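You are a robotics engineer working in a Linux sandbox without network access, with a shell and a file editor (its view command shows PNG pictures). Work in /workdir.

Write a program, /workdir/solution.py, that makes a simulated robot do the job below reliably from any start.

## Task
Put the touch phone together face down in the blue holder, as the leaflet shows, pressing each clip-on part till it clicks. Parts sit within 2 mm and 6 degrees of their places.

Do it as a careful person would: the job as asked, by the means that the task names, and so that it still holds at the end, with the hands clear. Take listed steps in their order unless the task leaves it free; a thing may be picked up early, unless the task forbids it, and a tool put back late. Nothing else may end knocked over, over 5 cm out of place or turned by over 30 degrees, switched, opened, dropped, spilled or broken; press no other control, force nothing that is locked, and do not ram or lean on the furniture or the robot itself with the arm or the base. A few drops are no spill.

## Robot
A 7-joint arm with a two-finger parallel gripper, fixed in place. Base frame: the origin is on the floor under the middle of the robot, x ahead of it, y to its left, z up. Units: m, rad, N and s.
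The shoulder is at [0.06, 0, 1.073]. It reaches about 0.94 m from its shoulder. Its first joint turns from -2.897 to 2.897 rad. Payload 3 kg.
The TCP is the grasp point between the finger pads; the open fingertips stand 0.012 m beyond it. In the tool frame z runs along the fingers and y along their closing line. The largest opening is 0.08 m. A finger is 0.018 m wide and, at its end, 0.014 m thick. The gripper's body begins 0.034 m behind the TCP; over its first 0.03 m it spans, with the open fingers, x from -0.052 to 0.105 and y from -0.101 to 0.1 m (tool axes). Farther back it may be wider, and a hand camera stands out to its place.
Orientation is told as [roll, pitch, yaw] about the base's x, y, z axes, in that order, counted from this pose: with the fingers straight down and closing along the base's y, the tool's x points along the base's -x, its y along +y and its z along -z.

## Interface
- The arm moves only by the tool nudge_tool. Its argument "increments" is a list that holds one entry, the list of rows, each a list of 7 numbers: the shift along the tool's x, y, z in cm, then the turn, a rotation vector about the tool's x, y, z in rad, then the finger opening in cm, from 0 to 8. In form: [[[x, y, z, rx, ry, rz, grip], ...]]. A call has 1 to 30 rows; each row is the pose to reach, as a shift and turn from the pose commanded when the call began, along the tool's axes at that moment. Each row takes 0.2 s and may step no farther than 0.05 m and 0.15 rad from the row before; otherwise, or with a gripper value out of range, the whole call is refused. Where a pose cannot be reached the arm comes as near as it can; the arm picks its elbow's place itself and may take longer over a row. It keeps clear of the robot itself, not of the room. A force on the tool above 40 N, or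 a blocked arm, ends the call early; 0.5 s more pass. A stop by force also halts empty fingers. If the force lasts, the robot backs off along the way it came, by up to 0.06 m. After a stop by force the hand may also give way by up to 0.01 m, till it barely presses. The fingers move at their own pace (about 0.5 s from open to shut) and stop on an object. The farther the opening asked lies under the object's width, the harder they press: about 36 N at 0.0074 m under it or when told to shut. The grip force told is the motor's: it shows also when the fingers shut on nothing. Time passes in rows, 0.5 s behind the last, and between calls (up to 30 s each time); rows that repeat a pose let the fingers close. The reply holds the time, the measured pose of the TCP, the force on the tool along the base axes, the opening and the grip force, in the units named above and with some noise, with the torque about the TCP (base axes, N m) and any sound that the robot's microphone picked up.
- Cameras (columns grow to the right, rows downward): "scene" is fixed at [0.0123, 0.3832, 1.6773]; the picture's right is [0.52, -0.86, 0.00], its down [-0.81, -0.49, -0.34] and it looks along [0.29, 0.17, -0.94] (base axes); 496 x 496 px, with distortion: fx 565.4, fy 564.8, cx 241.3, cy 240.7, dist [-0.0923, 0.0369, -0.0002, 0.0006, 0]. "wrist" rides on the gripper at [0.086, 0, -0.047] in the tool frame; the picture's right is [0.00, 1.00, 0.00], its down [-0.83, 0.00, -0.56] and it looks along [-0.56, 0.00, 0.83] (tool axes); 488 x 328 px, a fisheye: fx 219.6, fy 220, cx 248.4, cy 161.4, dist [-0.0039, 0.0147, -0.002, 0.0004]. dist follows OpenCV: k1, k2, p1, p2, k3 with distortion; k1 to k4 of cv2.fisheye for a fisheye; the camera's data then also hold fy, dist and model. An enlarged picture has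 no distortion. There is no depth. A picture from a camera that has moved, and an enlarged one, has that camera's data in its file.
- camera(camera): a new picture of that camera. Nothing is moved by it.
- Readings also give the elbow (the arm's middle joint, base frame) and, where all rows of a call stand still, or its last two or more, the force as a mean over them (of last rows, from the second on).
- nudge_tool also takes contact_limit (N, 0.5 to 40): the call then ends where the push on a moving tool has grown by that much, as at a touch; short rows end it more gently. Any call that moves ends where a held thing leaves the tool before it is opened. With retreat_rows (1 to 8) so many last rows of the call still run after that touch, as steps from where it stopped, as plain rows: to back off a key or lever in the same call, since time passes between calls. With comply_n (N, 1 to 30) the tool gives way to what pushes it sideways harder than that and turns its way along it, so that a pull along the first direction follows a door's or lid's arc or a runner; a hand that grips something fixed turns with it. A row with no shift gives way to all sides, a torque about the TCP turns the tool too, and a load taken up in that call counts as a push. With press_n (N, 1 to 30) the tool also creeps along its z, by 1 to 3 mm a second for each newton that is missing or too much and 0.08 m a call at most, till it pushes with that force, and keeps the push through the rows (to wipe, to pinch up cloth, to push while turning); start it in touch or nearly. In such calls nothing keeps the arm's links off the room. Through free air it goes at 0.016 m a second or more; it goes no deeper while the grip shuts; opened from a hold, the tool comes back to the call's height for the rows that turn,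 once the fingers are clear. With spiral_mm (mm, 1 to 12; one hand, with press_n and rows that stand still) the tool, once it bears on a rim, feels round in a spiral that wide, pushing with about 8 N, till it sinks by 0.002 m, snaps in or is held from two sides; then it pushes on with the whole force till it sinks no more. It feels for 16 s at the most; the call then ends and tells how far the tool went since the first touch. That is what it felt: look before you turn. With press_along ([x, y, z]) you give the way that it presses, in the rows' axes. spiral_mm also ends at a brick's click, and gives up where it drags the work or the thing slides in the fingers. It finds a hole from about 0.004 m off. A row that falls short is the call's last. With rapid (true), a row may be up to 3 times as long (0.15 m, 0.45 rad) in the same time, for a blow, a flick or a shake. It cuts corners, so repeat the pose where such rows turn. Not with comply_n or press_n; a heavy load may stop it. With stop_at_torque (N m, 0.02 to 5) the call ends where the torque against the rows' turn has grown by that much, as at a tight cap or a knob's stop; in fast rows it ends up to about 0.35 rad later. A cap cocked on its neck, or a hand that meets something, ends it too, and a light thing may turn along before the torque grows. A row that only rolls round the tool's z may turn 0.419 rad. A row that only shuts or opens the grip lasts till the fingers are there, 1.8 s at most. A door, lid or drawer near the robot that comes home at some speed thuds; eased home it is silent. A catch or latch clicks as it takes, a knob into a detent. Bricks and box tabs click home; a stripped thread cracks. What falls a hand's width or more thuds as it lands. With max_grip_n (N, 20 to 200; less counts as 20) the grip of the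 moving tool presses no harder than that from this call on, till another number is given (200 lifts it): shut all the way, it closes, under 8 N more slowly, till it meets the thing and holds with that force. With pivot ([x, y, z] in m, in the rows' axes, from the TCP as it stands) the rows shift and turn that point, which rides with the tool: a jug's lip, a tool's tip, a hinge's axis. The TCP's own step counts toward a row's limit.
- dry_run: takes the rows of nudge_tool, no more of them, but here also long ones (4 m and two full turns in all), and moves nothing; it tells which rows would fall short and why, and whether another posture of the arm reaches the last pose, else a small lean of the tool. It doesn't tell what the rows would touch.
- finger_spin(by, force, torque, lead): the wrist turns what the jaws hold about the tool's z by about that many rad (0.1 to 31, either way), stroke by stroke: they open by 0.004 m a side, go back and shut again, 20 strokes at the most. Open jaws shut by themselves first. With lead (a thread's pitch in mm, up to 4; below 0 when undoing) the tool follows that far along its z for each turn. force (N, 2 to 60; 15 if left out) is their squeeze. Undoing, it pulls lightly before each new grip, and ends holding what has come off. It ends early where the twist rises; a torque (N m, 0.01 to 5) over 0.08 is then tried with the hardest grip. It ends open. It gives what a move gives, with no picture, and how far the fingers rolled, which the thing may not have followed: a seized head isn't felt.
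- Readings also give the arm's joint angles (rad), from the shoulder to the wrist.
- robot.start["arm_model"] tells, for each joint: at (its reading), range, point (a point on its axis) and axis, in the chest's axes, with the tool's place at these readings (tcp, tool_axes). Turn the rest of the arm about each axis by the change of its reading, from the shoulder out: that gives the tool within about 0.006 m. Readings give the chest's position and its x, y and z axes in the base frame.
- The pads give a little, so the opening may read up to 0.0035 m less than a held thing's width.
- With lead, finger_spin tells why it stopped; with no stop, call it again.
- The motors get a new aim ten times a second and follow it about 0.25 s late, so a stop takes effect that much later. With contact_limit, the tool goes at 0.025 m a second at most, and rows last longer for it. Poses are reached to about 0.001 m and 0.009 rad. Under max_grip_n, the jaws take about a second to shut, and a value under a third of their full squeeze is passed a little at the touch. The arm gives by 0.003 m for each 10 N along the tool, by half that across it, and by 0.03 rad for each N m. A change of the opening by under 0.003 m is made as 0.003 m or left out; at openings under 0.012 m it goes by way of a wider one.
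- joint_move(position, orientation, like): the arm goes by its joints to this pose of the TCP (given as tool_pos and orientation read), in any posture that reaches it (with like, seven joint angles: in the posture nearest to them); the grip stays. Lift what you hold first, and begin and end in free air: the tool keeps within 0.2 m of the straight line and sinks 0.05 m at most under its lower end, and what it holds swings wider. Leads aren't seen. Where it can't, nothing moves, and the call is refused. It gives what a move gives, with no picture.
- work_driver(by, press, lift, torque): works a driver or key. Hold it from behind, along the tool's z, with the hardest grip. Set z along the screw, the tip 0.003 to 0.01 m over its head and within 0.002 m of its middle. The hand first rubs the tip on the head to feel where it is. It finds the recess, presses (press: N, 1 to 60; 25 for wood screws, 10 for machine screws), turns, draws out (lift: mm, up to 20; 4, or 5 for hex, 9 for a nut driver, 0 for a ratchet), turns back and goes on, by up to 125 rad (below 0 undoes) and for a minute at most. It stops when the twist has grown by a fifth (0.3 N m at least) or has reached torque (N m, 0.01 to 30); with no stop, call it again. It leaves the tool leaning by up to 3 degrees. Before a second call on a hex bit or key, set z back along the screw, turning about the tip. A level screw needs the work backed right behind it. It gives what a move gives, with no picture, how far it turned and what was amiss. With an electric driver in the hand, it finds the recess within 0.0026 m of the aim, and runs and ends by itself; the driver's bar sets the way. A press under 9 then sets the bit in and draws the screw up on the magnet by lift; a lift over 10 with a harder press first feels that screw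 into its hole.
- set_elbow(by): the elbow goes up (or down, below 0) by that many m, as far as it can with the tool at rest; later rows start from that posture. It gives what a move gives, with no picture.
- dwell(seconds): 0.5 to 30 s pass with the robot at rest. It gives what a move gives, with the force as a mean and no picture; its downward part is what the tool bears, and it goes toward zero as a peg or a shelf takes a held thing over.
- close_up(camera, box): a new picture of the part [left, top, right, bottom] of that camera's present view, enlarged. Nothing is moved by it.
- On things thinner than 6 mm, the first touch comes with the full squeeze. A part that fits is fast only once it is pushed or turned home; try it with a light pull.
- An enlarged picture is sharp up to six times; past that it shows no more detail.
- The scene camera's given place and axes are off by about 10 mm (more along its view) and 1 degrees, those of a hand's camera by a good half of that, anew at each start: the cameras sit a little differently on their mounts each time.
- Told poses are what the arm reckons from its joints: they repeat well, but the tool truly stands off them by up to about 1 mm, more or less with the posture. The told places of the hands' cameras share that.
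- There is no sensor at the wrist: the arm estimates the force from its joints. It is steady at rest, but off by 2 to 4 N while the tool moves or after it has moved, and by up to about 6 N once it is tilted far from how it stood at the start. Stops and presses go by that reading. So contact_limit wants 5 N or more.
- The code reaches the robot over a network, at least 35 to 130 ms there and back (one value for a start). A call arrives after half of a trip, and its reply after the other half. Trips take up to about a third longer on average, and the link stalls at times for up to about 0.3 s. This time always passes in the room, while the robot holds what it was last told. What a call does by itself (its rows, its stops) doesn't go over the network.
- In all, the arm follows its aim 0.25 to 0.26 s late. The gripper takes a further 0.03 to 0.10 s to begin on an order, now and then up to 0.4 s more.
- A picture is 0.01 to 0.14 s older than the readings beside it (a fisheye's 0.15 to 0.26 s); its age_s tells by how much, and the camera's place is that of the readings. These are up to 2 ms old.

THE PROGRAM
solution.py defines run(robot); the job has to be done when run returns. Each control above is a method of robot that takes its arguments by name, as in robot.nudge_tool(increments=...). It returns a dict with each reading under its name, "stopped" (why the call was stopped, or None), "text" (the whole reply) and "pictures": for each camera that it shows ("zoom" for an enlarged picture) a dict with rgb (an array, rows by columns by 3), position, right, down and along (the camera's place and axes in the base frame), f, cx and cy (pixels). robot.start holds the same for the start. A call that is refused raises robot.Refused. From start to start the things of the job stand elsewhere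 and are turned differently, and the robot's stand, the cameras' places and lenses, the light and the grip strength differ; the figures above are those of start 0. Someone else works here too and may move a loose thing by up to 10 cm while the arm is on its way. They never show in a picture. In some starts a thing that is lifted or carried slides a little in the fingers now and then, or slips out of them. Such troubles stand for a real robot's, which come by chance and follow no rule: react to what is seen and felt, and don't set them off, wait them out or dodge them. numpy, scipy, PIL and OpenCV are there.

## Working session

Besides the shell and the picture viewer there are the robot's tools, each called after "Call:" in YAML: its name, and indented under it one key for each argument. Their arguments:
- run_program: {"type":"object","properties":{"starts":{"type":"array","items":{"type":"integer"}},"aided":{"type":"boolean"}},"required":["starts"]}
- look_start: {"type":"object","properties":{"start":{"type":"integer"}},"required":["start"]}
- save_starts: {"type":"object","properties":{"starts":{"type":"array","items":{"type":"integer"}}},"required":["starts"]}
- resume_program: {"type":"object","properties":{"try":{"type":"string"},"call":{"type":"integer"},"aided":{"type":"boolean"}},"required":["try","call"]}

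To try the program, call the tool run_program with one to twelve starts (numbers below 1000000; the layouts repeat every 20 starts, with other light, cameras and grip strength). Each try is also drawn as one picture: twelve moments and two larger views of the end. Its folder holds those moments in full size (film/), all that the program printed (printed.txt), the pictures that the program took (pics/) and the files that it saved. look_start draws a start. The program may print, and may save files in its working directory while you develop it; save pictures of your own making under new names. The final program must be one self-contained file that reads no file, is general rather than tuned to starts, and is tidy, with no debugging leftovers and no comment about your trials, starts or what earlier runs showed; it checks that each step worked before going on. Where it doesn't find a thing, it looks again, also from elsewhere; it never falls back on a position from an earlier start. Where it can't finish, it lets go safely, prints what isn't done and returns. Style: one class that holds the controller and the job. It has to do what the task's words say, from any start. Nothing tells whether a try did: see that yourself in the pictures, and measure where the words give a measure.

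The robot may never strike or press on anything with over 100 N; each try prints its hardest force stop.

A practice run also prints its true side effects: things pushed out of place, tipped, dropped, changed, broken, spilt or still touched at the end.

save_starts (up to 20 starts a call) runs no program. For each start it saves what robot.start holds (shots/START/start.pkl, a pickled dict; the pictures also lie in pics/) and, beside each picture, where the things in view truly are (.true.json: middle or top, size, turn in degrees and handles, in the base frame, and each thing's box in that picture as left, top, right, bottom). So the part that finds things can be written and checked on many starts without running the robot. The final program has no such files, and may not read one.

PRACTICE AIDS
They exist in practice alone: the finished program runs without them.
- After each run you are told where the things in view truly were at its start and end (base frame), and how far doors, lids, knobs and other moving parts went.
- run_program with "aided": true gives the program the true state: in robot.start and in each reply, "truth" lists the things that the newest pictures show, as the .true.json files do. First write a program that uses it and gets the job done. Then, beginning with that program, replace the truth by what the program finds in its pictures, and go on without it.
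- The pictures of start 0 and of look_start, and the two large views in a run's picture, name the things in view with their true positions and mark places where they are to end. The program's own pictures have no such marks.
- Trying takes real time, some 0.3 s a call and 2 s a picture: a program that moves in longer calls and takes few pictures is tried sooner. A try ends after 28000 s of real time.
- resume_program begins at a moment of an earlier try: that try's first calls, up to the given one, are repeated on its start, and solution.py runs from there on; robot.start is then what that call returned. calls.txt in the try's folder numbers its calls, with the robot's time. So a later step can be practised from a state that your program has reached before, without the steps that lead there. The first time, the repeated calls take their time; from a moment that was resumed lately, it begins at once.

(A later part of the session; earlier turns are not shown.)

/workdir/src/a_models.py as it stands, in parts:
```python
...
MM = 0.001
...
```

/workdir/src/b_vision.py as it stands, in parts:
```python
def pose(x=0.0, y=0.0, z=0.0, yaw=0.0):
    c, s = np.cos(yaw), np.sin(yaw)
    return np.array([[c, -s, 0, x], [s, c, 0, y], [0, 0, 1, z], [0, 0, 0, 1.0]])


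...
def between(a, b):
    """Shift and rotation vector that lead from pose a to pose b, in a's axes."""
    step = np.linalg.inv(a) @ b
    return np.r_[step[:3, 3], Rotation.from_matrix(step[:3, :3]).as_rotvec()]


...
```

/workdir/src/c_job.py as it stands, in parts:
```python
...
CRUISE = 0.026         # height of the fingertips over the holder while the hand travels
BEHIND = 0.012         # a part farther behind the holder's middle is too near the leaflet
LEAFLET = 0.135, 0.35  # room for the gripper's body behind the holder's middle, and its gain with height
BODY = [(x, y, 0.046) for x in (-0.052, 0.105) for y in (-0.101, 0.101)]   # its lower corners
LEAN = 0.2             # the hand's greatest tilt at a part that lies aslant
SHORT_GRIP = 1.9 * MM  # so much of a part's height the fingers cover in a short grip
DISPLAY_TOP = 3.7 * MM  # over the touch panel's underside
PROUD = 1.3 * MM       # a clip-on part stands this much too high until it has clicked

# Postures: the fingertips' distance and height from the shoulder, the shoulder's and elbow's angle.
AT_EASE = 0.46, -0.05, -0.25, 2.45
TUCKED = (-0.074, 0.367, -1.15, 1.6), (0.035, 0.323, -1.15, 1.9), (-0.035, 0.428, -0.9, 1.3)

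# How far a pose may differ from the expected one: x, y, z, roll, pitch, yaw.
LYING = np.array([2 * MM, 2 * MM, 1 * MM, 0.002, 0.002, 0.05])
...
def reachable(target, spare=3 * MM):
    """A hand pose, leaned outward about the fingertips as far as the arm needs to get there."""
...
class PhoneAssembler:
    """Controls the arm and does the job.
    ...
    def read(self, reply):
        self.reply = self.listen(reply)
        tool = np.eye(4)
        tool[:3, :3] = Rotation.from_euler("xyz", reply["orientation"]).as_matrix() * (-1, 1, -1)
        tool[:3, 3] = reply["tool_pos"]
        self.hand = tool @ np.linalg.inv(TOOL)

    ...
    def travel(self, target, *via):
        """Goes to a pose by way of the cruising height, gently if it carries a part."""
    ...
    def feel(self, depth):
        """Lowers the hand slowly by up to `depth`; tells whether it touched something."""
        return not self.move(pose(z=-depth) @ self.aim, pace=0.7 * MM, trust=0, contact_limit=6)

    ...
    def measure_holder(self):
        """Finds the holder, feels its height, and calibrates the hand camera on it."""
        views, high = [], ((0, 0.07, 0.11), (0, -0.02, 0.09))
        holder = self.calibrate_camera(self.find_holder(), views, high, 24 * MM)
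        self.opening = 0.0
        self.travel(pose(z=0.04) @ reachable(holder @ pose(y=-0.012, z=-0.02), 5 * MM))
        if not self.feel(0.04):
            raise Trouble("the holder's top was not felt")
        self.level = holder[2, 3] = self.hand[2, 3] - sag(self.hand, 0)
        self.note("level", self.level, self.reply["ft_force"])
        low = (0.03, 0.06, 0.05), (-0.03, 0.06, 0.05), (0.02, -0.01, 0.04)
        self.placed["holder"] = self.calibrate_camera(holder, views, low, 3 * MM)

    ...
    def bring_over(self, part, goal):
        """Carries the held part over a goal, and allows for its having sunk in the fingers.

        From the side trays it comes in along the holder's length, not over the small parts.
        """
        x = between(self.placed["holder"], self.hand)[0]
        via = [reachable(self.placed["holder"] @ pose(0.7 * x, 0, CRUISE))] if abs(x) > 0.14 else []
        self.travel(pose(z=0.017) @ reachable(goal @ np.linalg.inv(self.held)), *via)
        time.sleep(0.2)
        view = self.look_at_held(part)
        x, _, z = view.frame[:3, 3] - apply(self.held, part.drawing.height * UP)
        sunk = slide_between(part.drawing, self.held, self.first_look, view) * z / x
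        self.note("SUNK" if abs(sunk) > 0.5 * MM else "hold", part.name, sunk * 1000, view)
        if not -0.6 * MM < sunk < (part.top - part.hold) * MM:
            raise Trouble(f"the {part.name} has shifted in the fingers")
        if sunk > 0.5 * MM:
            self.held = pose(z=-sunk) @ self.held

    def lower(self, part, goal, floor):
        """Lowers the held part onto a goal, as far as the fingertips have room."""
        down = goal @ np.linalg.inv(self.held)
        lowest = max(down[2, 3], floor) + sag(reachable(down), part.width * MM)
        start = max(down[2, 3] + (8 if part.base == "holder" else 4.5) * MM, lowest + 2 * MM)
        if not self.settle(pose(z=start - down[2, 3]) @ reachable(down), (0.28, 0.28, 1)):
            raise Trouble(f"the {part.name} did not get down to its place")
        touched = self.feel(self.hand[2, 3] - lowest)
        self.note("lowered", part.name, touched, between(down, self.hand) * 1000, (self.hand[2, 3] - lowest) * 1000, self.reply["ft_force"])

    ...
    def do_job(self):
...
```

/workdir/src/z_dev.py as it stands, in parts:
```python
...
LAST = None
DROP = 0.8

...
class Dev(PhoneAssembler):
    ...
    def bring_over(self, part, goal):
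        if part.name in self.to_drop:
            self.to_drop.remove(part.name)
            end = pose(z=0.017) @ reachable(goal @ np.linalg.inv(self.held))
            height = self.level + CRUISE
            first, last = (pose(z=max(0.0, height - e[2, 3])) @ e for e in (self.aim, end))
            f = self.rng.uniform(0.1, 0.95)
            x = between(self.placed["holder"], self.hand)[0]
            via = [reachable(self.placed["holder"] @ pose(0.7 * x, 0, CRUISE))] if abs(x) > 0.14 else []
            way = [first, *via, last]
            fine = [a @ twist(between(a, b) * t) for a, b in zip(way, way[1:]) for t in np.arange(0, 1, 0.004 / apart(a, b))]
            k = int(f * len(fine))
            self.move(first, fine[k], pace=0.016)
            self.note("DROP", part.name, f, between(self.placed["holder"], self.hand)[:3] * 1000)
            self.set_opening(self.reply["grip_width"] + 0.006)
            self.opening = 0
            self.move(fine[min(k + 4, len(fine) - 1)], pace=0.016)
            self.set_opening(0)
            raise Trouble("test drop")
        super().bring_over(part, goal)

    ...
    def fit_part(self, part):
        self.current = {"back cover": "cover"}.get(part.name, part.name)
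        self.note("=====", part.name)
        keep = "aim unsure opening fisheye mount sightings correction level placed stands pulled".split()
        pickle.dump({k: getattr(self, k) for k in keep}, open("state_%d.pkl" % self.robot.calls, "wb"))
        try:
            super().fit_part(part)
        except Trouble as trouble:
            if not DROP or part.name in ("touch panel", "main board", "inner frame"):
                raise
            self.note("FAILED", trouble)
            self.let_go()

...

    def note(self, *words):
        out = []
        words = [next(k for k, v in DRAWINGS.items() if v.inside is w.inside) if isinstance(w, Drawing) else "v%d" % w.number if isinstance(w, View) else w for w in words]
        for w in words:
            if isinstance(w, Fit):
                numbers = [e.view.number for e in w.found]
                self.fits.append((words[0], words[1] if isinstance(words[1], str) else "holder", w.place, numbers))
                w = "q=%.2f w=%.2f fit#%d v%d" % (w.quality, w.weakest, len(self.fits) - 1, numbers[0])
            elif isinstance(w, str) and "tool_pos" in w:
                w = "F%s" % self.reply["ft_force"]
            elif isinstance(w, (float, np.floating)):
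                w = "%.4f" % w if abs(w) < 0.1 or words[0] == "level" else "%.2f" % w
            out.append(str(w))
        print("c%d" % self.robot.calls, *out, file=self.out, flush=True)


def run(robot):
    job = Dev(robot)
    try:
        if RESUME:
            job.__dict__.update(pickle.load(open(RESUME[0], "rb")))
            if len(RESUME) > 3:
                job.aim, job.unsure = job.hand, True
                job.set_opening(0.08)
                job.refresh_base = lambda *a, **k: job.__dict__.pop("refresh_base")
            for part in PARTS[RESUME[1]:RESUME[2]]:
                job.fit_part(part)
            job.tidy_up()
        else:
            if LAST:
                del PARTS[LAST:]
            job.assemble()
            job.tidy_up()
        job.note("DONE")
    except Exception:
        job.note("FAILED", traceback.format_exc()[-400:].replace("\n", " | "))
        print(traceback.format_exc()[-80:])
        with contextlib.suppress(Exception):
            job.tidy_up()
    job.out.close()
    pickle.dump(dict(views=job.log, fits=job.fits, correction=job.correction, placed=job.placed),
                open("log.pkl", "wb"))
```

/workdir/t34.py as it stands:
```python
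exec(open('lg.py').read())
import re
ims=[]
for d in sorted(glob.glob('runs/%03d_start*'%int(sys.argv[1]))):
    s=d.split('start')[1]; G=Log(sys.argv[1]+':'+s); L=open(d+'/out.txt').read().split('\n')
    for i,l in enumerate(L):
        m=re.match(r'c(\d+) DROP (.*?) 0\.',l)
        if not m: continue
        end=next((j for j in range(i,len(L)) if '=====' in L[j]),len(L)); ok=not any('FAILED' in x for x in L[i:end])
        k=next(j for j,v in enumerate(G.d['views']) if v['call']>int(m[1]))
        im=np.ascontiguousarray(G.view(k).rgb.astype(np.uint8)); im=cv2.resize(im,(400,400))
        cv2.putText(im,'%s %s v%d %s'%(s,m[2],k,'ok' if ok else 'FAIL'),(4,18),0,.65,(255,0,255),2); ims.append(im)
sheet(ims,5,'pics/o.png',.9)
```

```bash
cd /workdir && cat src/a_models.py src/b_vision.py
```

```text
"""Puts the touch phone together, face down in the blue holder, in the leaflet's order.

Every part is found by the edges of its outline and markings. The hand camera is first
calibrated on the holder; each part is then measured where it lies, again in the fingers,
and once more in its seat. Poses are 4x4 matrices in the base frame, in m. A part's frame
lies in the middle of its underside, with x toward the earpiece end; its drawing is in mm.
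"""
import contextlib
import copy
import itertools
import time
from dataclasses import dataclass, replace

import cv2
import numpy as np
from scipy.spatial.transform import Rotation

MM = 0.001
UP = np.array([0, 0, 1.0])
EDGE_NOISE = 0.2   # mm, of one edge point
SHAKE = 0.001      # rad, of the hand camera's told pose
COLOURS = {
    "wood": (150, 112, 62), "table": (150, 150, 145), "blue": (48, 72, 110),
    "rose": (185, 130, 105), "cream": (190, 180, 155), "glass": (135, 133, 130),
    "black": (40, 40, 40), "white": (200, 200, 190), "orange": (175, 95, 25),
    "laminate": (50, 68, 92), "gold": (200, 170, 80), "silver": (165, 163, 150),
    "teal": (35, 115, 85), "red": (165, 55, 45), "yellow": (190, 150, 25),
    "green": (50, 115, 60), "amber": (185, 140, 55), "lens": (39, 57, 102),
    "grey": (57, 60, 59),
}


def box(length, width, x=0.0, y=0.0, corner=0.4, sides="nesw"):
    """The straight sides of a rectangle, anticlockwise, less `corner` at both ends."""
    a, b = length / 2, width / 2
    lines = {"s": (corner - a, -b, a - corner, -b), "e": (a, corner - b, a, b - corner),
             "n": (a - corner, b, corner - a, b), "w": (-a, b - corner, -a, corner - b)}
    return [np.add(lines[side], (x, y, x, y)) for side in sides]


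def disc(radius, x=0.0, y=0.0):
    """Short tangents all round a circle, anticlockwise."""
    turns = np.linspace(0, 2 * np.pi, 12 if radius < 2 else 24, endpoint=False)
    return [np.array([x + radius * c + 0.1 * s, y + radius * s - 0.1 * c,
                      x + radius * c - 0.1 * s, y + radius * s + 0.1 * c])
            for c, s in zip(np.cos(turns), np.sin(turns))]


def mark(lines, height, inside, outside=None, wall=0.0, bevel=0.0, glossy=False):
    """An edge between two colours; outside None is whatever the part lies on.

    `wall` is the height of a step that drops outward (above 0) or inward (below 0), `bevel`
    the radius that rounds it. On a glossy face, reflections may change the colour.
    """
    return lines, height, inside, outside, wall, bevel, glossy


def tone(colours):
    return np.log(np.asarray(colours, np.float32) + 12)


class Drawing:
    """Sample points along a thing's edges, with their normals and colours."""

    def __init__(self, spacing, *marks):
        rows, self.inside = [], []
        for index, (lines, height, inside, outside, wall, bevel, glossy) in enumerate(marks):
            self.inside.append(inside)
            step = tone(COLOURS[outside or "wood"]) - tone(COLOURS[inside])
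            for x0, y0, x1, y1 in lines:
                length = np.hypot(x1 - x0, y1 - y0)
                count = max(1, round(length / spacing))
                for t in (np.arange(count) + 0.5) / count:
                    rows.append([x0 + t * (x1 - x0), y0 + t * (y1 - y0), height,
                                 (y1 - y0) / length, (x0 - x1) / length, 0, wall, bevel, index,
                                 outside is None or glossy, *(step / np.linalg.norm(step))])
        rows = np.array(rows, float)
        self.points, self.normals = rows[:, :3] * MM, rows[:, 3:6]
        self.wall, self.bevel, self.mark = rows[:, 6] * MM, rows[:, 7] * MM, rows[:, 8].astype(int)
        self.any_colour, self.contrast = rows[:, 9] > 0, rows[:, 10:13]
        self.height = float(np.median(self.points[:, 2]))
        self.half_size = np.abs(self.points[:, :2]).max(axis=0)
        self.radius = float(np.linalg.norm(self.points[:, :2], axis=1).max())
        self.large = self.radius > 0.025

    def seen_from(self, eye):
        """The sample points, moved round their bevels to where an eye at that place sees them."""
        sight = eye - self.points
        tilt = np.arctan2(-np.sum(sight * self.normals, axis=1), sight[:, 2])[:, None]
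        return self.points + self.bevel[:, None] * (
            (np.cos(tilt) - 1) * self.normals + (np.sin(tilt) - 1) * UP)

    def spread_out(self, count):
        """About `count` of the sample points, as many from each mark."""
        groups = [np.flatnonzero(self.mark == index) for index in np.unique(self.mark)]
        share = (np.arange(count // len(groups)) + 0.5) / (count // len(groups))
        return np.concatenate([group[(share * len(group)).astype(int)] for group in groups])

    def without(self, hidden):
        """A copy that lacks the sample points marked as hidden."""
        other = copy.copy(self)
        for name in ("points", "normals", "wall", "bevel", "mark", "any_colour", "contrast"):
            setattr(other, name, getattr(self, name)[~hidden])
        return other


DRAWINGS = {
    "holder": Drawing(
        2.0,
        mark(box(136, 84, corner=4, sides="ns") + box(136, 24, 0, 26, sides="ew")
             + box(136, 24, 0, -26, sides="ew"), 0, "blue", "table", 18, 2.25),
        mark([(45.95, 5.4, 45.95, -5.4), (46.76, -5.49, 53.24, -0.61),
              (53.24, 0.61, 46.76, 5.49)] * 3, 0, "yellow", "blue")),
    "stand": Drawing(2.0, mark(box(79.8, 35.6, corner=1), 0, "black", "wood", 10)),
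    "touch panel": Drawing(
        2.0,
        mark(box(111.9, 58, corner=10), 4.5, "rose", None, 4.5),
        mark(box(67.9, 46), 1.3, "glass", "cream", glossy=True),
        mark(box(5, 12, 45.9) * 3, 1.3, "black", "cream")),
    "display module": Drawing(
        2.0,
        mark(box(73, 49.6), 3.0, "white", None, 3.0),
        mark(box(13.9, 30, -28.95, sides="nes"), 2.9, "orange", "white")),
    "home button": Drawing(
        0.8,
        mark(box(8, 18, corner=1), 3.0, "amber", None, 3.0, 0.4),
        mark(disc(1.63) * 3, 3.0, "black", "amber")),
    "earpiece": Drawing(
        0.8,
        mark(box(6, 15, corner=0.7), 3.0, "black", None, 3.0, 0.2),
        mark(box(3.7, 10.1), 3.0, "white", "black")),
    "main board": Drawing(
        2.0,
        mark(box(104, 49.8, corner=7), 1.2, "laminate", None, 1.2),
        mark(box(26.05, 20.05, -2), 1.2, "gold", "laminate"),
        mark(box(23.9, 17.9, -2), 1.2, "laminate", "gold"),
        mark(box(13.1, 15, 22, -8.9), 2.1, "silver", "laminate", 1.0),
        mark(box(5.9, 14, -44.05, 4), 2.1, "silver", "laminate", 1.0),
        mark([line for y in (-4, -8, -12) for line in box(4.1, 2.5, 36, y)],
             1.2, "gold", "laminate")),
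    "camera": Drawing(
        0.6,
        mark(box(9, 9, corner=0.7), 5.0, "black", None, 5.0),
        *[mark(disc(1.63) * 2, 7.1, "lens", "grey", glossy=True)] * 2),
    "shield can": Drawing(
        1.0,
        mark(box(23.9, 17.95, corner=0.6), 2.3, "silver", None, 2.3, 0.3),
        mark([line for x in (-7, 0, 7) for y in (-4, 4) for line in disc(0.6, x, y)],
             2.3, "black", "silver")),
    "inner frame": Drawing(
        2.0,
        mark(box(111.9, 58, corner=10), 5.5, "rose", None, 5.5),
        mark(box(15.6, 26, 24, -11, sides="ew") + box(15.6, 12, 24, 15, sides="ew"),
             6.1, "black", "cream", 1.6),
        mark(box(6.1, 6.1, 24, -11.05) + box(6.1, 6.1, 24, 14.95), 6.1, "gold", "black"),
        mark(box(46, 35, -12, sides="nsw"), 4.5, "glass", "cream", glossy=True),
        mark(box(11.8, 11.8, 43.95, 7.97), 4.5, "black", "cream", -0.2)),
    "coin motor": Drawing(
        0.8,
        mark(disc(5.02), 3.3, "silver", None, 3.3),
        mark(disc(3.83), 3.3, "green", "silver")),
    "ringer": Drawing(
        1.0,
        mark(box(10, 22, corner=0.8), 3.8, "black", None, 3.8, 0.4),
        mark(box(7.3, 17.1), 3.8, "red", "black")),
    "memory card": Drawing(
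        0.8,
        mark(box(15, 6.3, 0, -2.25, sides="sw"), 1.1, "black", None, 1.1),
        mark(box(15, 4.4, 0, 3.3, sides="nww"), 1.1, "red"),
        mark(box(15, 4.4, 0, 3.3, sides="ees"), 1.1, "red", "black")),
    "sim card": Drawing(
        1.0,
        mark([(-7.1, -12.5, 7.1, -12.5), (7.5, -12.1, 7.5, 7.6), (2.6, 12.5, -7.1, 12.5),
              (-7.5, 12.1, -7.5, -12.1)], 0.85, "yellow", None, 0.85),
        mark([(7.1, 8.45, 3.5, 12.05)] * 3, 0.85, "yellow", "black")),
    "battery": Drawing(
        1.5,
        mark([(-23.4, -18.9, 19.6, -18.9), (19.6, 18.9, -23.4, 18.9), (-24.4, 18, -24.4, -18)],
             4.7, "teal", None, 4.7, 0.4),
        mark(box(24.5, 9.25, -7.3, -10.55), 4.7, "white", "teal"),
        mark([(20.45, -18, 20.45, 18)], 4.7, "teal", "black"),
        mark([line for y in (-9, 0, 9) for line in box(3.2, 3.7, 22.9, y, sides="ns")],
             4.7, "gold", "black")),
    "back cover": Drawing(
        2.0,
        mark(box(111.9, 58, corner=10), 5.3, "rose", None, 5.3),
        mark(disc(5.4, 44, 8), 5.3, "white", "rose", glossy=True),
        mark(disc(3.7, 44, 8), 5.3, "black", "white"),
        mark(box(6.9, 16, -45.95, sides="ew") * 2, 5.3, "black", "rose")),
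}
HOLDER, STAND = DRAWINGS["holder"], DRAWINGS["stand"]

def pose(x=0.0, y=0.0, z=0.0, yaw=0.0):
    c, s = np.cos(yaw), np.sin(yaw)
    return np.array([[c, -s, 0, x], [s, c, 0, y], [0, 0, 1, z], [0, 0, 0, 1.0]])


def twist(six):
    """The pose given by a shift and a rotation vector."""
    out = np.eye(4)
    out[:3, 3], out[:3, :3] = six[:3], Rotation.from_rotvec(six[3:6]).as_matrix()
    return out


def between(a, b):
    """Shift and rotation vector that lead from pose a to pose b, in a's axes."""
    step = np.linalg.inv(a) @ b
    return np.r_[step[:3, 3], Rotation.from_matrix(step[:3, :3]).as_rotvec()]


def apply(frame, points):
    return np.asarray(points) @ frame[:3, :3].T + frame[:3, 3]


def yaw_of(frame):
    return np.arctan2(frame[1, 0], frame[0, 0])


def wrap(angle, period=2 * np.pi):
    return (angle + period / 2) % period - period / 2


class View:
    """A picture with its lens; `frame` is the camera's pose, `told` that pose uncorrected."""

    def __init__(self, picture, correction=np.eye(4)):
        self.lens = picture
        self.rgb = picture["rgb"].astype(np.float32)
        self.told = np.eye(4)
        axes = np.column_stack([picture["right"], picture["down"], picture["along"]])
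        self.told[:3, :3] = Rotation.from_matrix(axes).as_matrix()
        self.told[:3, 3] = picture["position"]
        self.frame = self.told @ correction

    def project(self, points, frame=None):
        frame = self.frame if frame is None else frame
        local = (points - frame[:3, 3]) @ frame[:3, :3]
        flat = local[..., :2] / np.maximum(local[..., 2:], 1e-3)
        lens = self.lens
        if "dist" in lens:
            r = np.linalg.norm(flat, axis=-1, keepdims=True) + 1e-9
            k = lens["dist"]
            if lens["model"] == "fisheye":
                a = np.arctan(r)
                flat = flat * a / r * np.polyval([k[3], k[2], k[1], k[0], 1], a * a)
            else:
                flat = flat * np.polyval([k[4], k[1], k[0], 1], np.minimum(r * r, 1))
        return flat * (lens["f"], lens.get("fy", lens["f"])) + (lens["cx"], lens["cy"])

    def sample(self, points):
        """Colours at a 2-d array of points, and whether each point is in the picture."""
        pixels = self.project(points).astype(np.float32)
        rows, columns = self.rgb.shape[:2]
        seen = np.all((pixels > 1) & (pixels < (columns - 2, rows - 2)), axis=-1)
        return cv2.remap(self.rgb, pixels, None, cv2.INTER_LINEAR,
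                         borderMode=cv2.BORDER_REPLICATE), seen


def edge_map(views, middle, half, cell):
    """Colour edges of about unit strength, and tones, on a grid round the pose `middle`."""
    xs, ys = (np.arange(-h, h + 1) * cell for h in half)
    grid = apply(middle, np.stack([*np.meshgrid(xs, ys), np.zeros((len(ys), len(xs)))], axis=-1))
    edges, tones, weight = (np.zeros(grid.shape[:2] + (n,), np.float32) for n in (6, 3, 1))
    for view in views:
        colours, seen = view.sample(grid)
        level = tone(cv2.GaussianBlur(colours, (0, 0), 0.9))
        slope = np.dstack([cv2.Sobel(level, -1, 1, 0), cv2.Sobel(level, -1, 0, 1)]) / 8
        slope /= np.linalg.norm(slope, axis=-1, keepdims=True) + 0.03
        edges += slope * seen[..., None]
        tones += tone(colours) * seen[..., None]
        weight += seen[..., None]
    return edges / np.maximum(weight, 1), tones / np.maximum(weight, 1)


def likeness(tones, colour):
    """How well tones match a named colour, from 0 to 1; tint counts more than brightness."""
    difference = tones - tone(COLOURS[colour])
    bright = difference.mean(axis=-1)
    tint = np.sum((difference - bright[..., None]) ** 2, axis=-1)
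    return np.exp(-tint / 0.1 - bright ** 2 / 0.9)


def scan(drawing, views, middle, half, turns, cell, count=1):
    """The best few poses of a drawing in the plane of `middle`, within `half`, with scores."""
    rim = int(drawing.radius / cell) + 3
    nx, ny = (round(h / cell) for h in half)
    heights = dict(zip(drawing.mark, drawing.points[:, 2]))
    maps = {height: edge_map(views, middle @ pose(z=height), (nx + rim, ny + rim), cell)
            for height in set(heights.values())}
    edges = {index: maps[height][0] for index, height in heights.items()}
    fills = {index: likeness(maps[height][1], drawing.inside[index])
             for index, height in heights.items()}
    picked, filled = drawing.spread_out(96), drawing.spread_out(48)
    inner = drawing.points[filled] - drawing.normals[filled] * max(0.6 * MM, 0.9 * cell)
    best = np.full((2 * ny + 1, 2 * nx + 1), -1, np.float32)
    best_turn = np.zeros_like(best)
    for turn in turns:
        axes = pose(yaw=turn)[:2, :2]
        normals = drawing.normals[picked, :2] @ axes.T
        wanted = (normals[:, :, None] * drawing.contrast[picked, None, :]).reshape(-1, 1, 6)
        score = np.zeros_like(best)
        cells = np.round(drawing.points[picked, :2] @ axes.T / cell).astype(int) + rim
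        for (i, j), index, weights in zip(cells, drawing.mark[picked], wanted * 0.65 / len(picked)):
            score += cv2.transform(edges[index][j:j + 2 * ny + 1, i:i + 2 * nx + 1], weights)
        cells = np.round(inner[:, :2] @ axes.T / cell).astype(int) + rim
        for (i, j), index in zip(cells, drawing.mark[filled]):
            score += fills[index][j:j + 2 * ny + 1, i:i + 2 * nx + 1] * (0.35 / len(filled))
        best_turn[score > best] = turn
        best = np.maximum(best, score)
    peaks = []
    for _ in range(count):
        j, i = np.unravel_index(best.argmax(), best.shape)
        peaks.append((float(best[j, i]),
                      middle @ pose((i - nx) * cell, (j - ny) * cell, yaw=best_turn[j, i])))
        cv2.circle(best, (int(i), int(j)), int(0.6 * rim) + 2, -1, -1)
    return peaks


def best_match(drawing, views, guesses, half, turns, cell):
    """The best score and pose from scans round several guesses, such as at several heights."""
    return max((scan(drawing, views, guess, half, turns, cell)[0] for guess in guesses),
               key=lambda peak: peak[0])


def turns_within(drawing, angle, cell):
    """Turns up to `angle` either way, so close that no edge moves by much more than a cell."""
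    count = int(np.ceil(angle * drawing.radius / (1.5 * cell)))
    return np.linspace(-angle, angle, 2 * count + 1)


@dataclass
class Edges:
    """Where a drawing's sample points were found in one view."""
    view: View
    points: np.ndarray
    pixels: np.ndarray
    across: np.ndarray
    index: np.ndarray
    expected: np.ndarray

    def misfit(self, place, camera):
        """Distance of each point from its edge, in mm across the line of sight."""
        pixels = self.view.project(apply(place, self.points), camera)
        return np.sum((pixels - self.pixels) * self.across, axis=1)


def find_edges(drawing, view, place, reach):
    """Looks up to `reach` either side of each expected edge for the right step in colour."""
    own = drawing.seen_from(apply(np.linalg.inv(place), view.frame[:3, 3]))
    points = apply(place, own)
    normals = drawing.normals @ place[:3, :3].T
    along = np.cross(place[:3, 2], normals)
    sight = view.frame[:3, 3] - points
    wall_shown = drawing.wall * np.sum(normals * sight, axis=1) / np.abs(sight @ place[:3, 2])
    pixel = np.linalg.norm(sight, axis=1).mean() / view.lens["f"]
    step = max(0.6 * pixel, reach / 25)
    count = int(reach / step) + 4
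    offsets = np.arange(-count, count + 1) * step
    lines = points[:, None] + offsets[:, None] * normals[:, None]
    strips = [view.sample(lines + side * pixel * along[:, None]) for side in (-1.5, 0, 1.5)]
    profile = cv2.GaussianBlur(np.mean([s[0] for s in strips], axis=0), (5, 1), 1.0)
    usable = strips[1][1].all(axis=1) & (wall_shown < 0.2 * MM)

    change = tone(profile[:, 4:]) - tone(profile[:, :-4])
    size = np.linalg.norm(change, axis=-1)
    aligned = np.sum(change * drawing.contrast[:, None], axis=-1)
    strength = np.where(drawing.any_colour[:, None], size, np.where(aligned > 0.6 * size, aligned, 0))
    slope = np.linalg.norm(profile[:, 3:-1] - profile[:, 1:-3], axis=-1)
    peak = (slope[:, 1:-1] >= slope[:, :-2]) & (slope[:, 1:-1] > slope[:, 2:])
    strength = strength[:, 1:-1] * peak
    nearness = np.exp(-0.5 * (offsets[3:-3] / reach) ** 2)
    rows, k = np.arange(len(points)), (np.sqrt(strength) * nearness).argmax(axis=1)
    left, top, right = (slope[rows, k + i] for i in range(3))
    found = offsets[k + 3] + step * 0.5 * (left - right) / np.minimum(left - 2 * top + right, -1e-6)

    index = np.flatnonzero(usable & (strength[rows, k] > 0.06))
    spots = points[index] + found[index, None] * normals[index]
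    pixels = view.project(spots)
    tangent = view.project(spots + MM * along[index]) - pixels
    across = tangent[:, ::-1] * (1, -1) / np.linalg.norm(tangent, axis=1, keepdims=True)
    return Edges(view, own[index], pixels, across * pixel / MM, index, usable)


def robust_step(misfits, x, tolerance):
    """Improves the unknowns x, each in units of its expected size; stray edges count little."""
    first = misfits(x)
    slopes = np.column_stack([(misfits(x + step) - first) / 0.01 for step in 0.01 * np.eye(len(x))])
    change = np.zeros(len(x))
    for width in tolerance * np.array([4, 3, 2, 1.5, 1, 1, 1, 1]):
        weights = 1 / (1 + ((first + slopes @ change) / width) ** 2) ** 2 / EDGE_NOISE ** 2
        change = -np.linalg.solve((slopes.T * weights) @ slopes + np.eye(len(x)),
                                  (slopes.T * weights) @ first + x)
    return x + change


def shaken(camera, wobble):
    """A camera's pose, turned a little: its told pose is unsteady by about SHAKE."""
    return camera @ twist(np.r_[0, 0, 0, wobble * SHAKE, 0])


def calibrate(drawing, views, place, doubt):
    """The hand camera's mounting error, and the pose of a level thing of known height.

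    In each view the thing may show up to `doubt` away from where it is expected.
    """
    spread = np.array([6 * MM] * 3 + [0.012] * 3 + [10 * MM, 10 * MM, 0.02 * MM, 0.002, 0.002, 0.05])

    def unpack(x):
        return twist(x[:6] * spread[:6]), place @ twist(x[6:12] * spread[6:])

    def misfits(x):
        correction, spot = unpack(x)
        return np.concatenate([edges.misfit(spot, shaken(edges.view.told @ correction, wobble))
                               for edges, wobble in zip(found, x[12:].reshape(-1, 2))])

    x = np.zeros(12 + 2 * len(views))
    found, loose = [], np.array([3 * MM, 3 * MM, 6 * MM, 0.015, 0.015, 0.04])
    guesses = [place @ pose(z=z) for z in np.arange(-doubt, doubt + MM, 3 * MM)]
    for view in views:
        _, near = best_match(drawing, [view], guesses, (1.5 * doubt, 1.5 * doubt),
                             turns_within(drawing, 0.07, MM), MM)
        found += fit(drawing, [view], near, loose, reach=3 * MM).found
    for tolerance in (5, 1, 0.3):
        x = robust_step(misfits, x, tolerance)
    for radius in (3, 2, 1.5, 1.0, 0.5, 0.35):
        correction, spot = unpack(x)
        for view in views:
            view.frame = view.told @ correction
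        found = [find_edges(drawing, view, spot, radius * MM) for view in views]
        x = robust_step(misfits, x, radius / 2)
    correction, spot = unpack(x)
    return correction, Fit.judge(drawing, spot, found, misfits(x))


@dataclass
class Fit:
    """A measured pose, and the shares of the edges in view that agree with it."""
    place: np.ndarray
    quality: float   # of all edges
    weakest: float   # of the mark that agrees least
    found: list

    @classmethod
    def judge(cls, drawing, place, found, misfits):
        marks = np.concatenate([drawing.mark[edges.index] for edges in found])
        agreeing = np.bincount(marks[np.abs(misfits) < 0.2], minlength=len(drawing.inside))
        expected = sum(np.bincount(drawing.mark[edges.expected], minlength=len(drawing.inside))
                       for edges in found)
        return cls(place, agreeing.sum() / max(expected.sum(), 10),
                   np.min((agreeing + 1) / (expected + 1)), found)


def fit(drawing, views, start, spread, prior=None, reach=MM):
    """Refines the pose `start` of a drawing, held to `prior` by the deviations `spread`."""
    prior = start if prior is None else prior

    def misfits(x):
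        place = prior @ twist(x[:6] * spread)
        return np.concatenate([edges.misfit(place, shaken(edges.view.frame, wobble))
                               for edges, wobble in zip(found, x[6:].reshape(-1, 2))])

    x = np.r_[between(prior, start) / spread, np.zeros(2 * len(views))]
    for radius in (reach, reach * 0.65, 0.5 * MM, 0.4 * MM):
        found = [find_edges(drawing, view, prior @ twist(x[:6] * spread), radius) for view in views]
        x = robust_step(misfits, x, radius / MM / 2)
    return Fit.judge(drawing, prior @ twist(x[:6] * spread), found, misfits(x))


def fit_aslant(drawing, views, level):
    """Fits a thing that may lie aslant, starting from several tilts of its best level pose."""
    spread = np.array([5 * MM, 5 * MM, 5 * MM, 0.15, 0.15, 0.1])
    tilt, reach = min(0.3, 8 * MM / drawing.radius), MM + 0.05 * drawing.radius
    starts = [level @ twist([0, 0, 0, roll, pitch, 0])
              for roll, pitch in itertools.product((0, -tilt, tilt), repeat=2)]
    if drawing.large:
        cell, tilts = drawing.radius / 35, np.linspace(-0.45, 0.45, 7)
        peaks = [scan(drawing, views, level @ twist([0, 0, z * MM, roll, pitch, 0]),
                      (15 * MM, 15 * MM), turns_within(drawing, 0.2, cell), cell)[0]
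                 for z, roll, pitch in itertools.product(range(-15, 16, 3), tilts, tilts)]
        starts += [place for _, place in sorted(peaks, key=lambda peak: -peak[0])[:12]]
    rough = [fit(drawing, views, start, spread, reach=reach).place for start in starts]
    results = [fit(drawing, views, start, spread, reach=reach / 2) for start in rough]
    return max(results, key=lambda result: round(result.quality + result.weakest / 3, 1))


def slide_between(drawing, place, before, after):
    """How far a thing's face has shifted along x between two views from the same place."""
    cell = (0.4 if drawing.large else 0.15) * MM
    face = pose(*apply(place, drawing.height * UP))
    outline = (apply(place, drawing.points) - face[:3, 3])[:, :2] / cell
    reach, rim = round(7 * MM / cell), 2 * round(0.7 * MM / cell) + 1
    half = np.abs(outline).max(axis=0).astype(int) + (reach + 1, 1)
    first, second = (edge_map([view], face, half, cell)[0][..., :3] for view in (before, after))
    mask = np.zeros(first.shape[:2], np.uint8)
    cv2.fillConvexPoly(mask, cv2.convexHull((outline + half).astype(np.int32)), 1)
    first *= (np.linalg.norm(first, axis=-1) * cv2.erode(mask, np.ones((rim, rim))))[..., None]
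    return (cv2.matchTemplate(second, first[:, reach:-reach], cv2.TM_CCORR).argmax() - reach) * cell
```

```bash
cd /workdir && diff src/c_job_v9.bak src/c_job_v10.bak; cat build.sh ev.sh; python3 t34.py 37 | tail -3
```

```text
232c232
<     def travel(self, target):
---
>     def travel(self, target, *via):
237c237
<             path = [first] if first[2, 3] > self.aim[2, 3] + 3 * MM else []
---
>             path = [first, *via] if first[2, 3] > self.aim[2, 3] + 3 * MM else [*via]
419c419,420
<         sure = result.weakest > 0.4 and score + result.quality + result.weakest / 2 > 1.7
---
>         needed = 1.55 if drawing.large and spread is None else 1.7
>         sure = result.weakest > 0.4 and score + result.quality + result.weakest / 2 > needed
585c586
<             target[2, 3] = max(target[2, 3], floor)
---
>             target[2, 3] = max(target[2, 3], floor + sag(target, part.width * MM))
598,599c599,605
<         """Carries the held part over a goal, and allows for its having sunk in the fingers."""
<         self.travel(pose(z=0.017) @ reachable(goal @ np.linalg.inv(self.held)))
---
>         """Carries the held part over a goal, and allows for its having sunk in the fingers.
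> 
>         From the side trays it comes in along the holder's length, not over the small parts.
>         """
>         x = between(self.placed["holder"], self.hand)[0]
>         via = [reachable(self.placed["holder"] @ pose(0.7 * x, 0, CRUISE))] if abs(x) > 0.14 else []
>         self.travel(pose(z=0.017) @ reachable(goal @ np.linalg.inv(self.held)), *via)
754,757d759
<     def is_on_phone(self, part, place):
<         x, y, z, _, _, turn = between(self.seat_of(part), place)
<         return part.drawing.large and abs(x) < 0.046 and abs(y) < 0.02 and z > 0 and abs(turn) < 0.5
< 
762c764
<         for _ in range(16):
---
>         for _ in range(20):
772c774,775
<             if nudges < 4 and (near or (misses and self.is_on_phone(part, place))):
---
>             stuck = misses >= 4 and apart(seat, place) < 1.5 * part.drawing.radius
>             if nudges < 4 and (near or stuck):
#!/bin/bash
cd /workdir; cat src/a_models.py <(echo) src/b_vision.py src/c_job.py src/${1:-z_dev}.py > solution.py; python3 -m py_compile solution.py
#!/bin/bash
# events of a run: ./ev.sh 024
cd /workdir; grep -E "TROUBLE|BADBASE|SUNK|COAXED|REPLY|SHORT|touched|FAILED|DETOUR|MOVED|DROP" runs/$1_start*/out.txt | grep -vE "REPLY \['heard: snap'\]|MOVED (panel rest|frame rest|touch panel|inner frame|ringer|main board)" | sed 's/runs.[0-9]*_start//; s/.out.txt//' | cut -c1-${2:-150}
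for d in runs/$1_start*; do echo -n "$(basename $d | cut -c10-):$(grep -c 'heard: snap' $d/out.txt):$(tail -1 $d/out.txt | cut -c1-11); "; done; echo
```

View /workdir/pics/o.png

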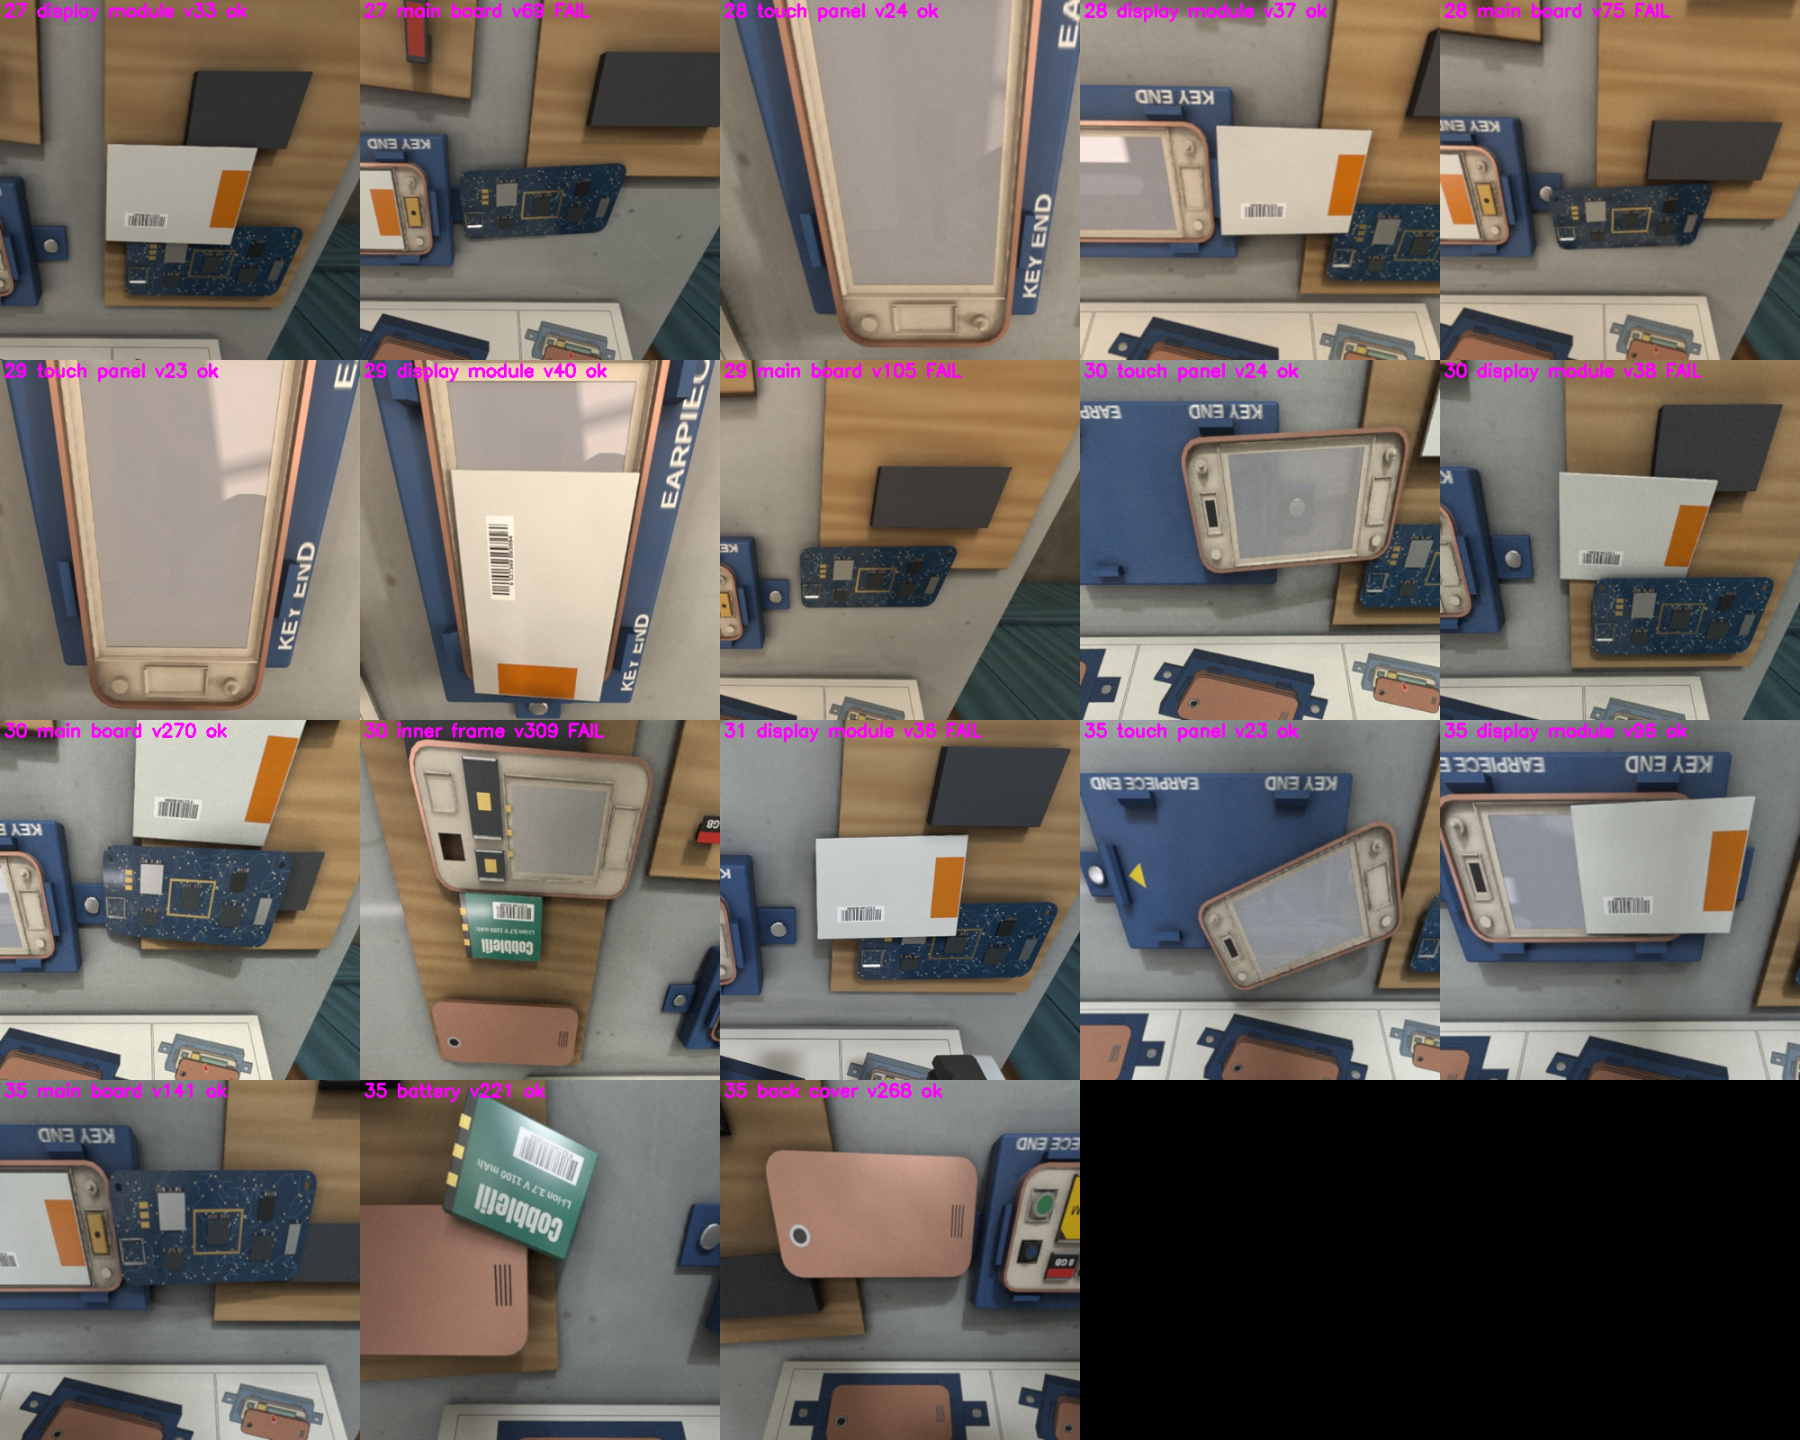

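```bash
cd /workdir && for d in runs/036_start*; do echo $d; awk '/=====/{p=$3" "$4} /DROP|FAILED|DONE/{print substr($0,1,80)}' $d/out.txt; done
```

```text
runs/036_start22
c55 DROP touch panel 0.69 [-55.21 -40.73  26.64]
c211 DROP display module 0.91 [-16.02  -3.69  25.24]
c450 DROP inner frame 0.83 [ 35.33 -23.85  26.34]
c621 FAILED    job.assemble() |     ~~~~~~~~~~~~^^ |   File "solution.py", line 
runs/036_start23
c55 DROP touch panel 0.64 [-64.22 -47.8   25.61]
c226 FAILED    job.assemble() |     ~~~~~~~~~~~~^^ |   File "solution.py", line 
runs/036_start24
c56 DROP touch panel 0.85 [-27.58 -19.64  25.33]
c150 FAILED ^^^^^ |   File "solution.py", line 1383, in fit_part |     super().f
runs/036_start25
c55 DROP touch panel 0.44 [-100.15  -72.74   25.75]
c140 DROP display module 0.88 [-22.33  -6.67  25.85]
c316 DROP main board 0.72 [-51.07 -16.79  25.85]
c475 DROP inner frame 0.82 [ 32.66 -26.2   25.15]
c698 FAILED    job.assemble() |     ~~~~~~~~~~~~^^ |   File "solution.py", line 
runs/036_start60
c58 DROP touch panel 0.37 [-112.76  -83.15   26.23]
c107 DROP display module 0.45 [-98.34 -26.15  26.33]
c238 DROP main board 0.76 [-42.65  -5.74  25.83]
c465 FAILED     job.assemble() |     ~~~~~~~~~~~~^^ |   File "solution.py", line
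runs/036_start61
c55 DROP touch panel 0.64 [-63.98 -46.67  26.5 ]
c208 DROP display module 0.86 [-24.89  -6.72  26.4 ]
c390 DROP main board 0.92 [-14.66  -0.36  26.6 ]
c600 DROP inner frame 0.47 [110.55 -78.48  25.8 ]
c772 DROP battery 0.17 [172.05 -54.26  26.  ]
c842 DROP back cover 0.10 [185.97   7.79  26.3 ]
c907 DONE
```

```bash
cd /workdir && python3 - <<'E'
import re
s=open('src/c_job.py').read()
s=s.replace("def travel(self, target, *via):","def travel(self, target):")
s=s.replace("path = [first, *via] if first[2, 3] > self.aim[2, 3] + 3 * MM else [*via]","path = [first] if first[2, 3] > self.aim[2, 3] + 3 * MM else []")
a=s.index('        """Carries the held part over a goal, and allows'); b=s.index("        time.sleep(0.2)")
s=s[:a]+'''        """Carries the held part over a goal, and allows for its having sunk in the fingers."""
        self.travel(pose(z=0.017) @ reachable(goal @ np.linalg.inv(self.held)))
'''+s[b:]
s=s.replace("""LEAFLET = 0.135, 0.35  # room for the gripper's body behind the holder's middle, and its gain with height
BODY = [(x, y, 0.046) for x in (-0.052, 0.105) for y in (-0.101, 0.101)]   # its lower corners
LEAN = 0.2             # the hand's greatest tilt at a part that lies aslant
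SHORT_GRIP = 1.9 * MM  # so much of a part's height the fingers cover in a short grip
DISPLAY_TOP = 3.7 * MM  # over the touch panel's underside
PROUD = 1.3 * MM       # a clip-on part stands this much too high until it has clicked
""","""LEAN = 0.2             # the hand's greatest tilt at a part that lies aslant
SHORT_GRIP = 0.0019    # so much of a part's height the fingers cover in a short grip
DISPLAY_TOP = 0.0037   # over the touch panel's underside
PROUD = 0.0013         # a clip-on part stands this much too high until it has clicked

# The lower corners of the gripper's body, and its room between the holder's middle and the
# leaflet, which leans back: the distance at that height, and its gain with height.
BODY = [(x, y, 0.046) for x in (-0.052, 0.105) for y in (-0.101, 0.101)]
LEAFLET = 0.135, 0.35
""")
open('src/c_job.py','w').write(s)
z=open('src/z_dev.py').read()
z=z.replace("DROP = 0.8","DROP = 0")
z=z.replace('''            x = between(self.placed["holder"], self.hand)[0]
            via = [reachable(self.placed["holder"] @ pose(0.7 * x, 0, CRUISE))] if abs(x) > 0.14 else []
            way = [first, *via, last]
''','''            way = [first, last]
''')
open('src/z_dev.py','w').write(z)
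E
cat > final.py <<'E'
"""Builds the final solution.py from src/ (notes stripped)."""
import re, ast
text = open('src/a_models.py').read() + "\n" + open('src/b_vision.py').read() + open('src/c_job.py').read()
text = text.replace("    def note(self, *words):\n        pass\n\n", "")
lines = text.split("\n")
out = []
for i, l in enumerate(lines):
    if "self.note(" in l:
        if out[-1].strip() == "except Trouble as trouble:":
            out[-1] = out[-1].replace(" as trouble", "")
        continue
    out.append(l.replace("touched = self.feel(", "self.feel("))
text = "\n".join(out).rstrip("\n") + "\n\n\ndef run(robot):\n    PhoneAssembler(robot).do_job()\n"
text = re.sub(r"\n{4,}", "\n\n\n", text)
ast.parse(text)
open('solution.py', 'w').write(text)
for n, l in enumerate(text.split("\n"), 1):
    if len(l) > 100: print("long", n, len(l), l.strip()[:60])
print(len(text.split("\n")), "lines")
E
python3 final.py; cp src/c_job.py src/c_job_v11.bak
```

```text
long 368 102 strength = np.where(drawing.any_colour[:, None], size, np.wh
long 407 101 spread = np.array([6 * MM] * 3 + [0.012] * 3 + [10 * MM, 10 
long 535 102 Part("home button", "touch panel", (-45.9, 0, 1.4), ALONG, 8
long 1219 101 drawing = drawing.without(np.all(np.abs(points) < DRAWINGS[n
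1288 lines
```

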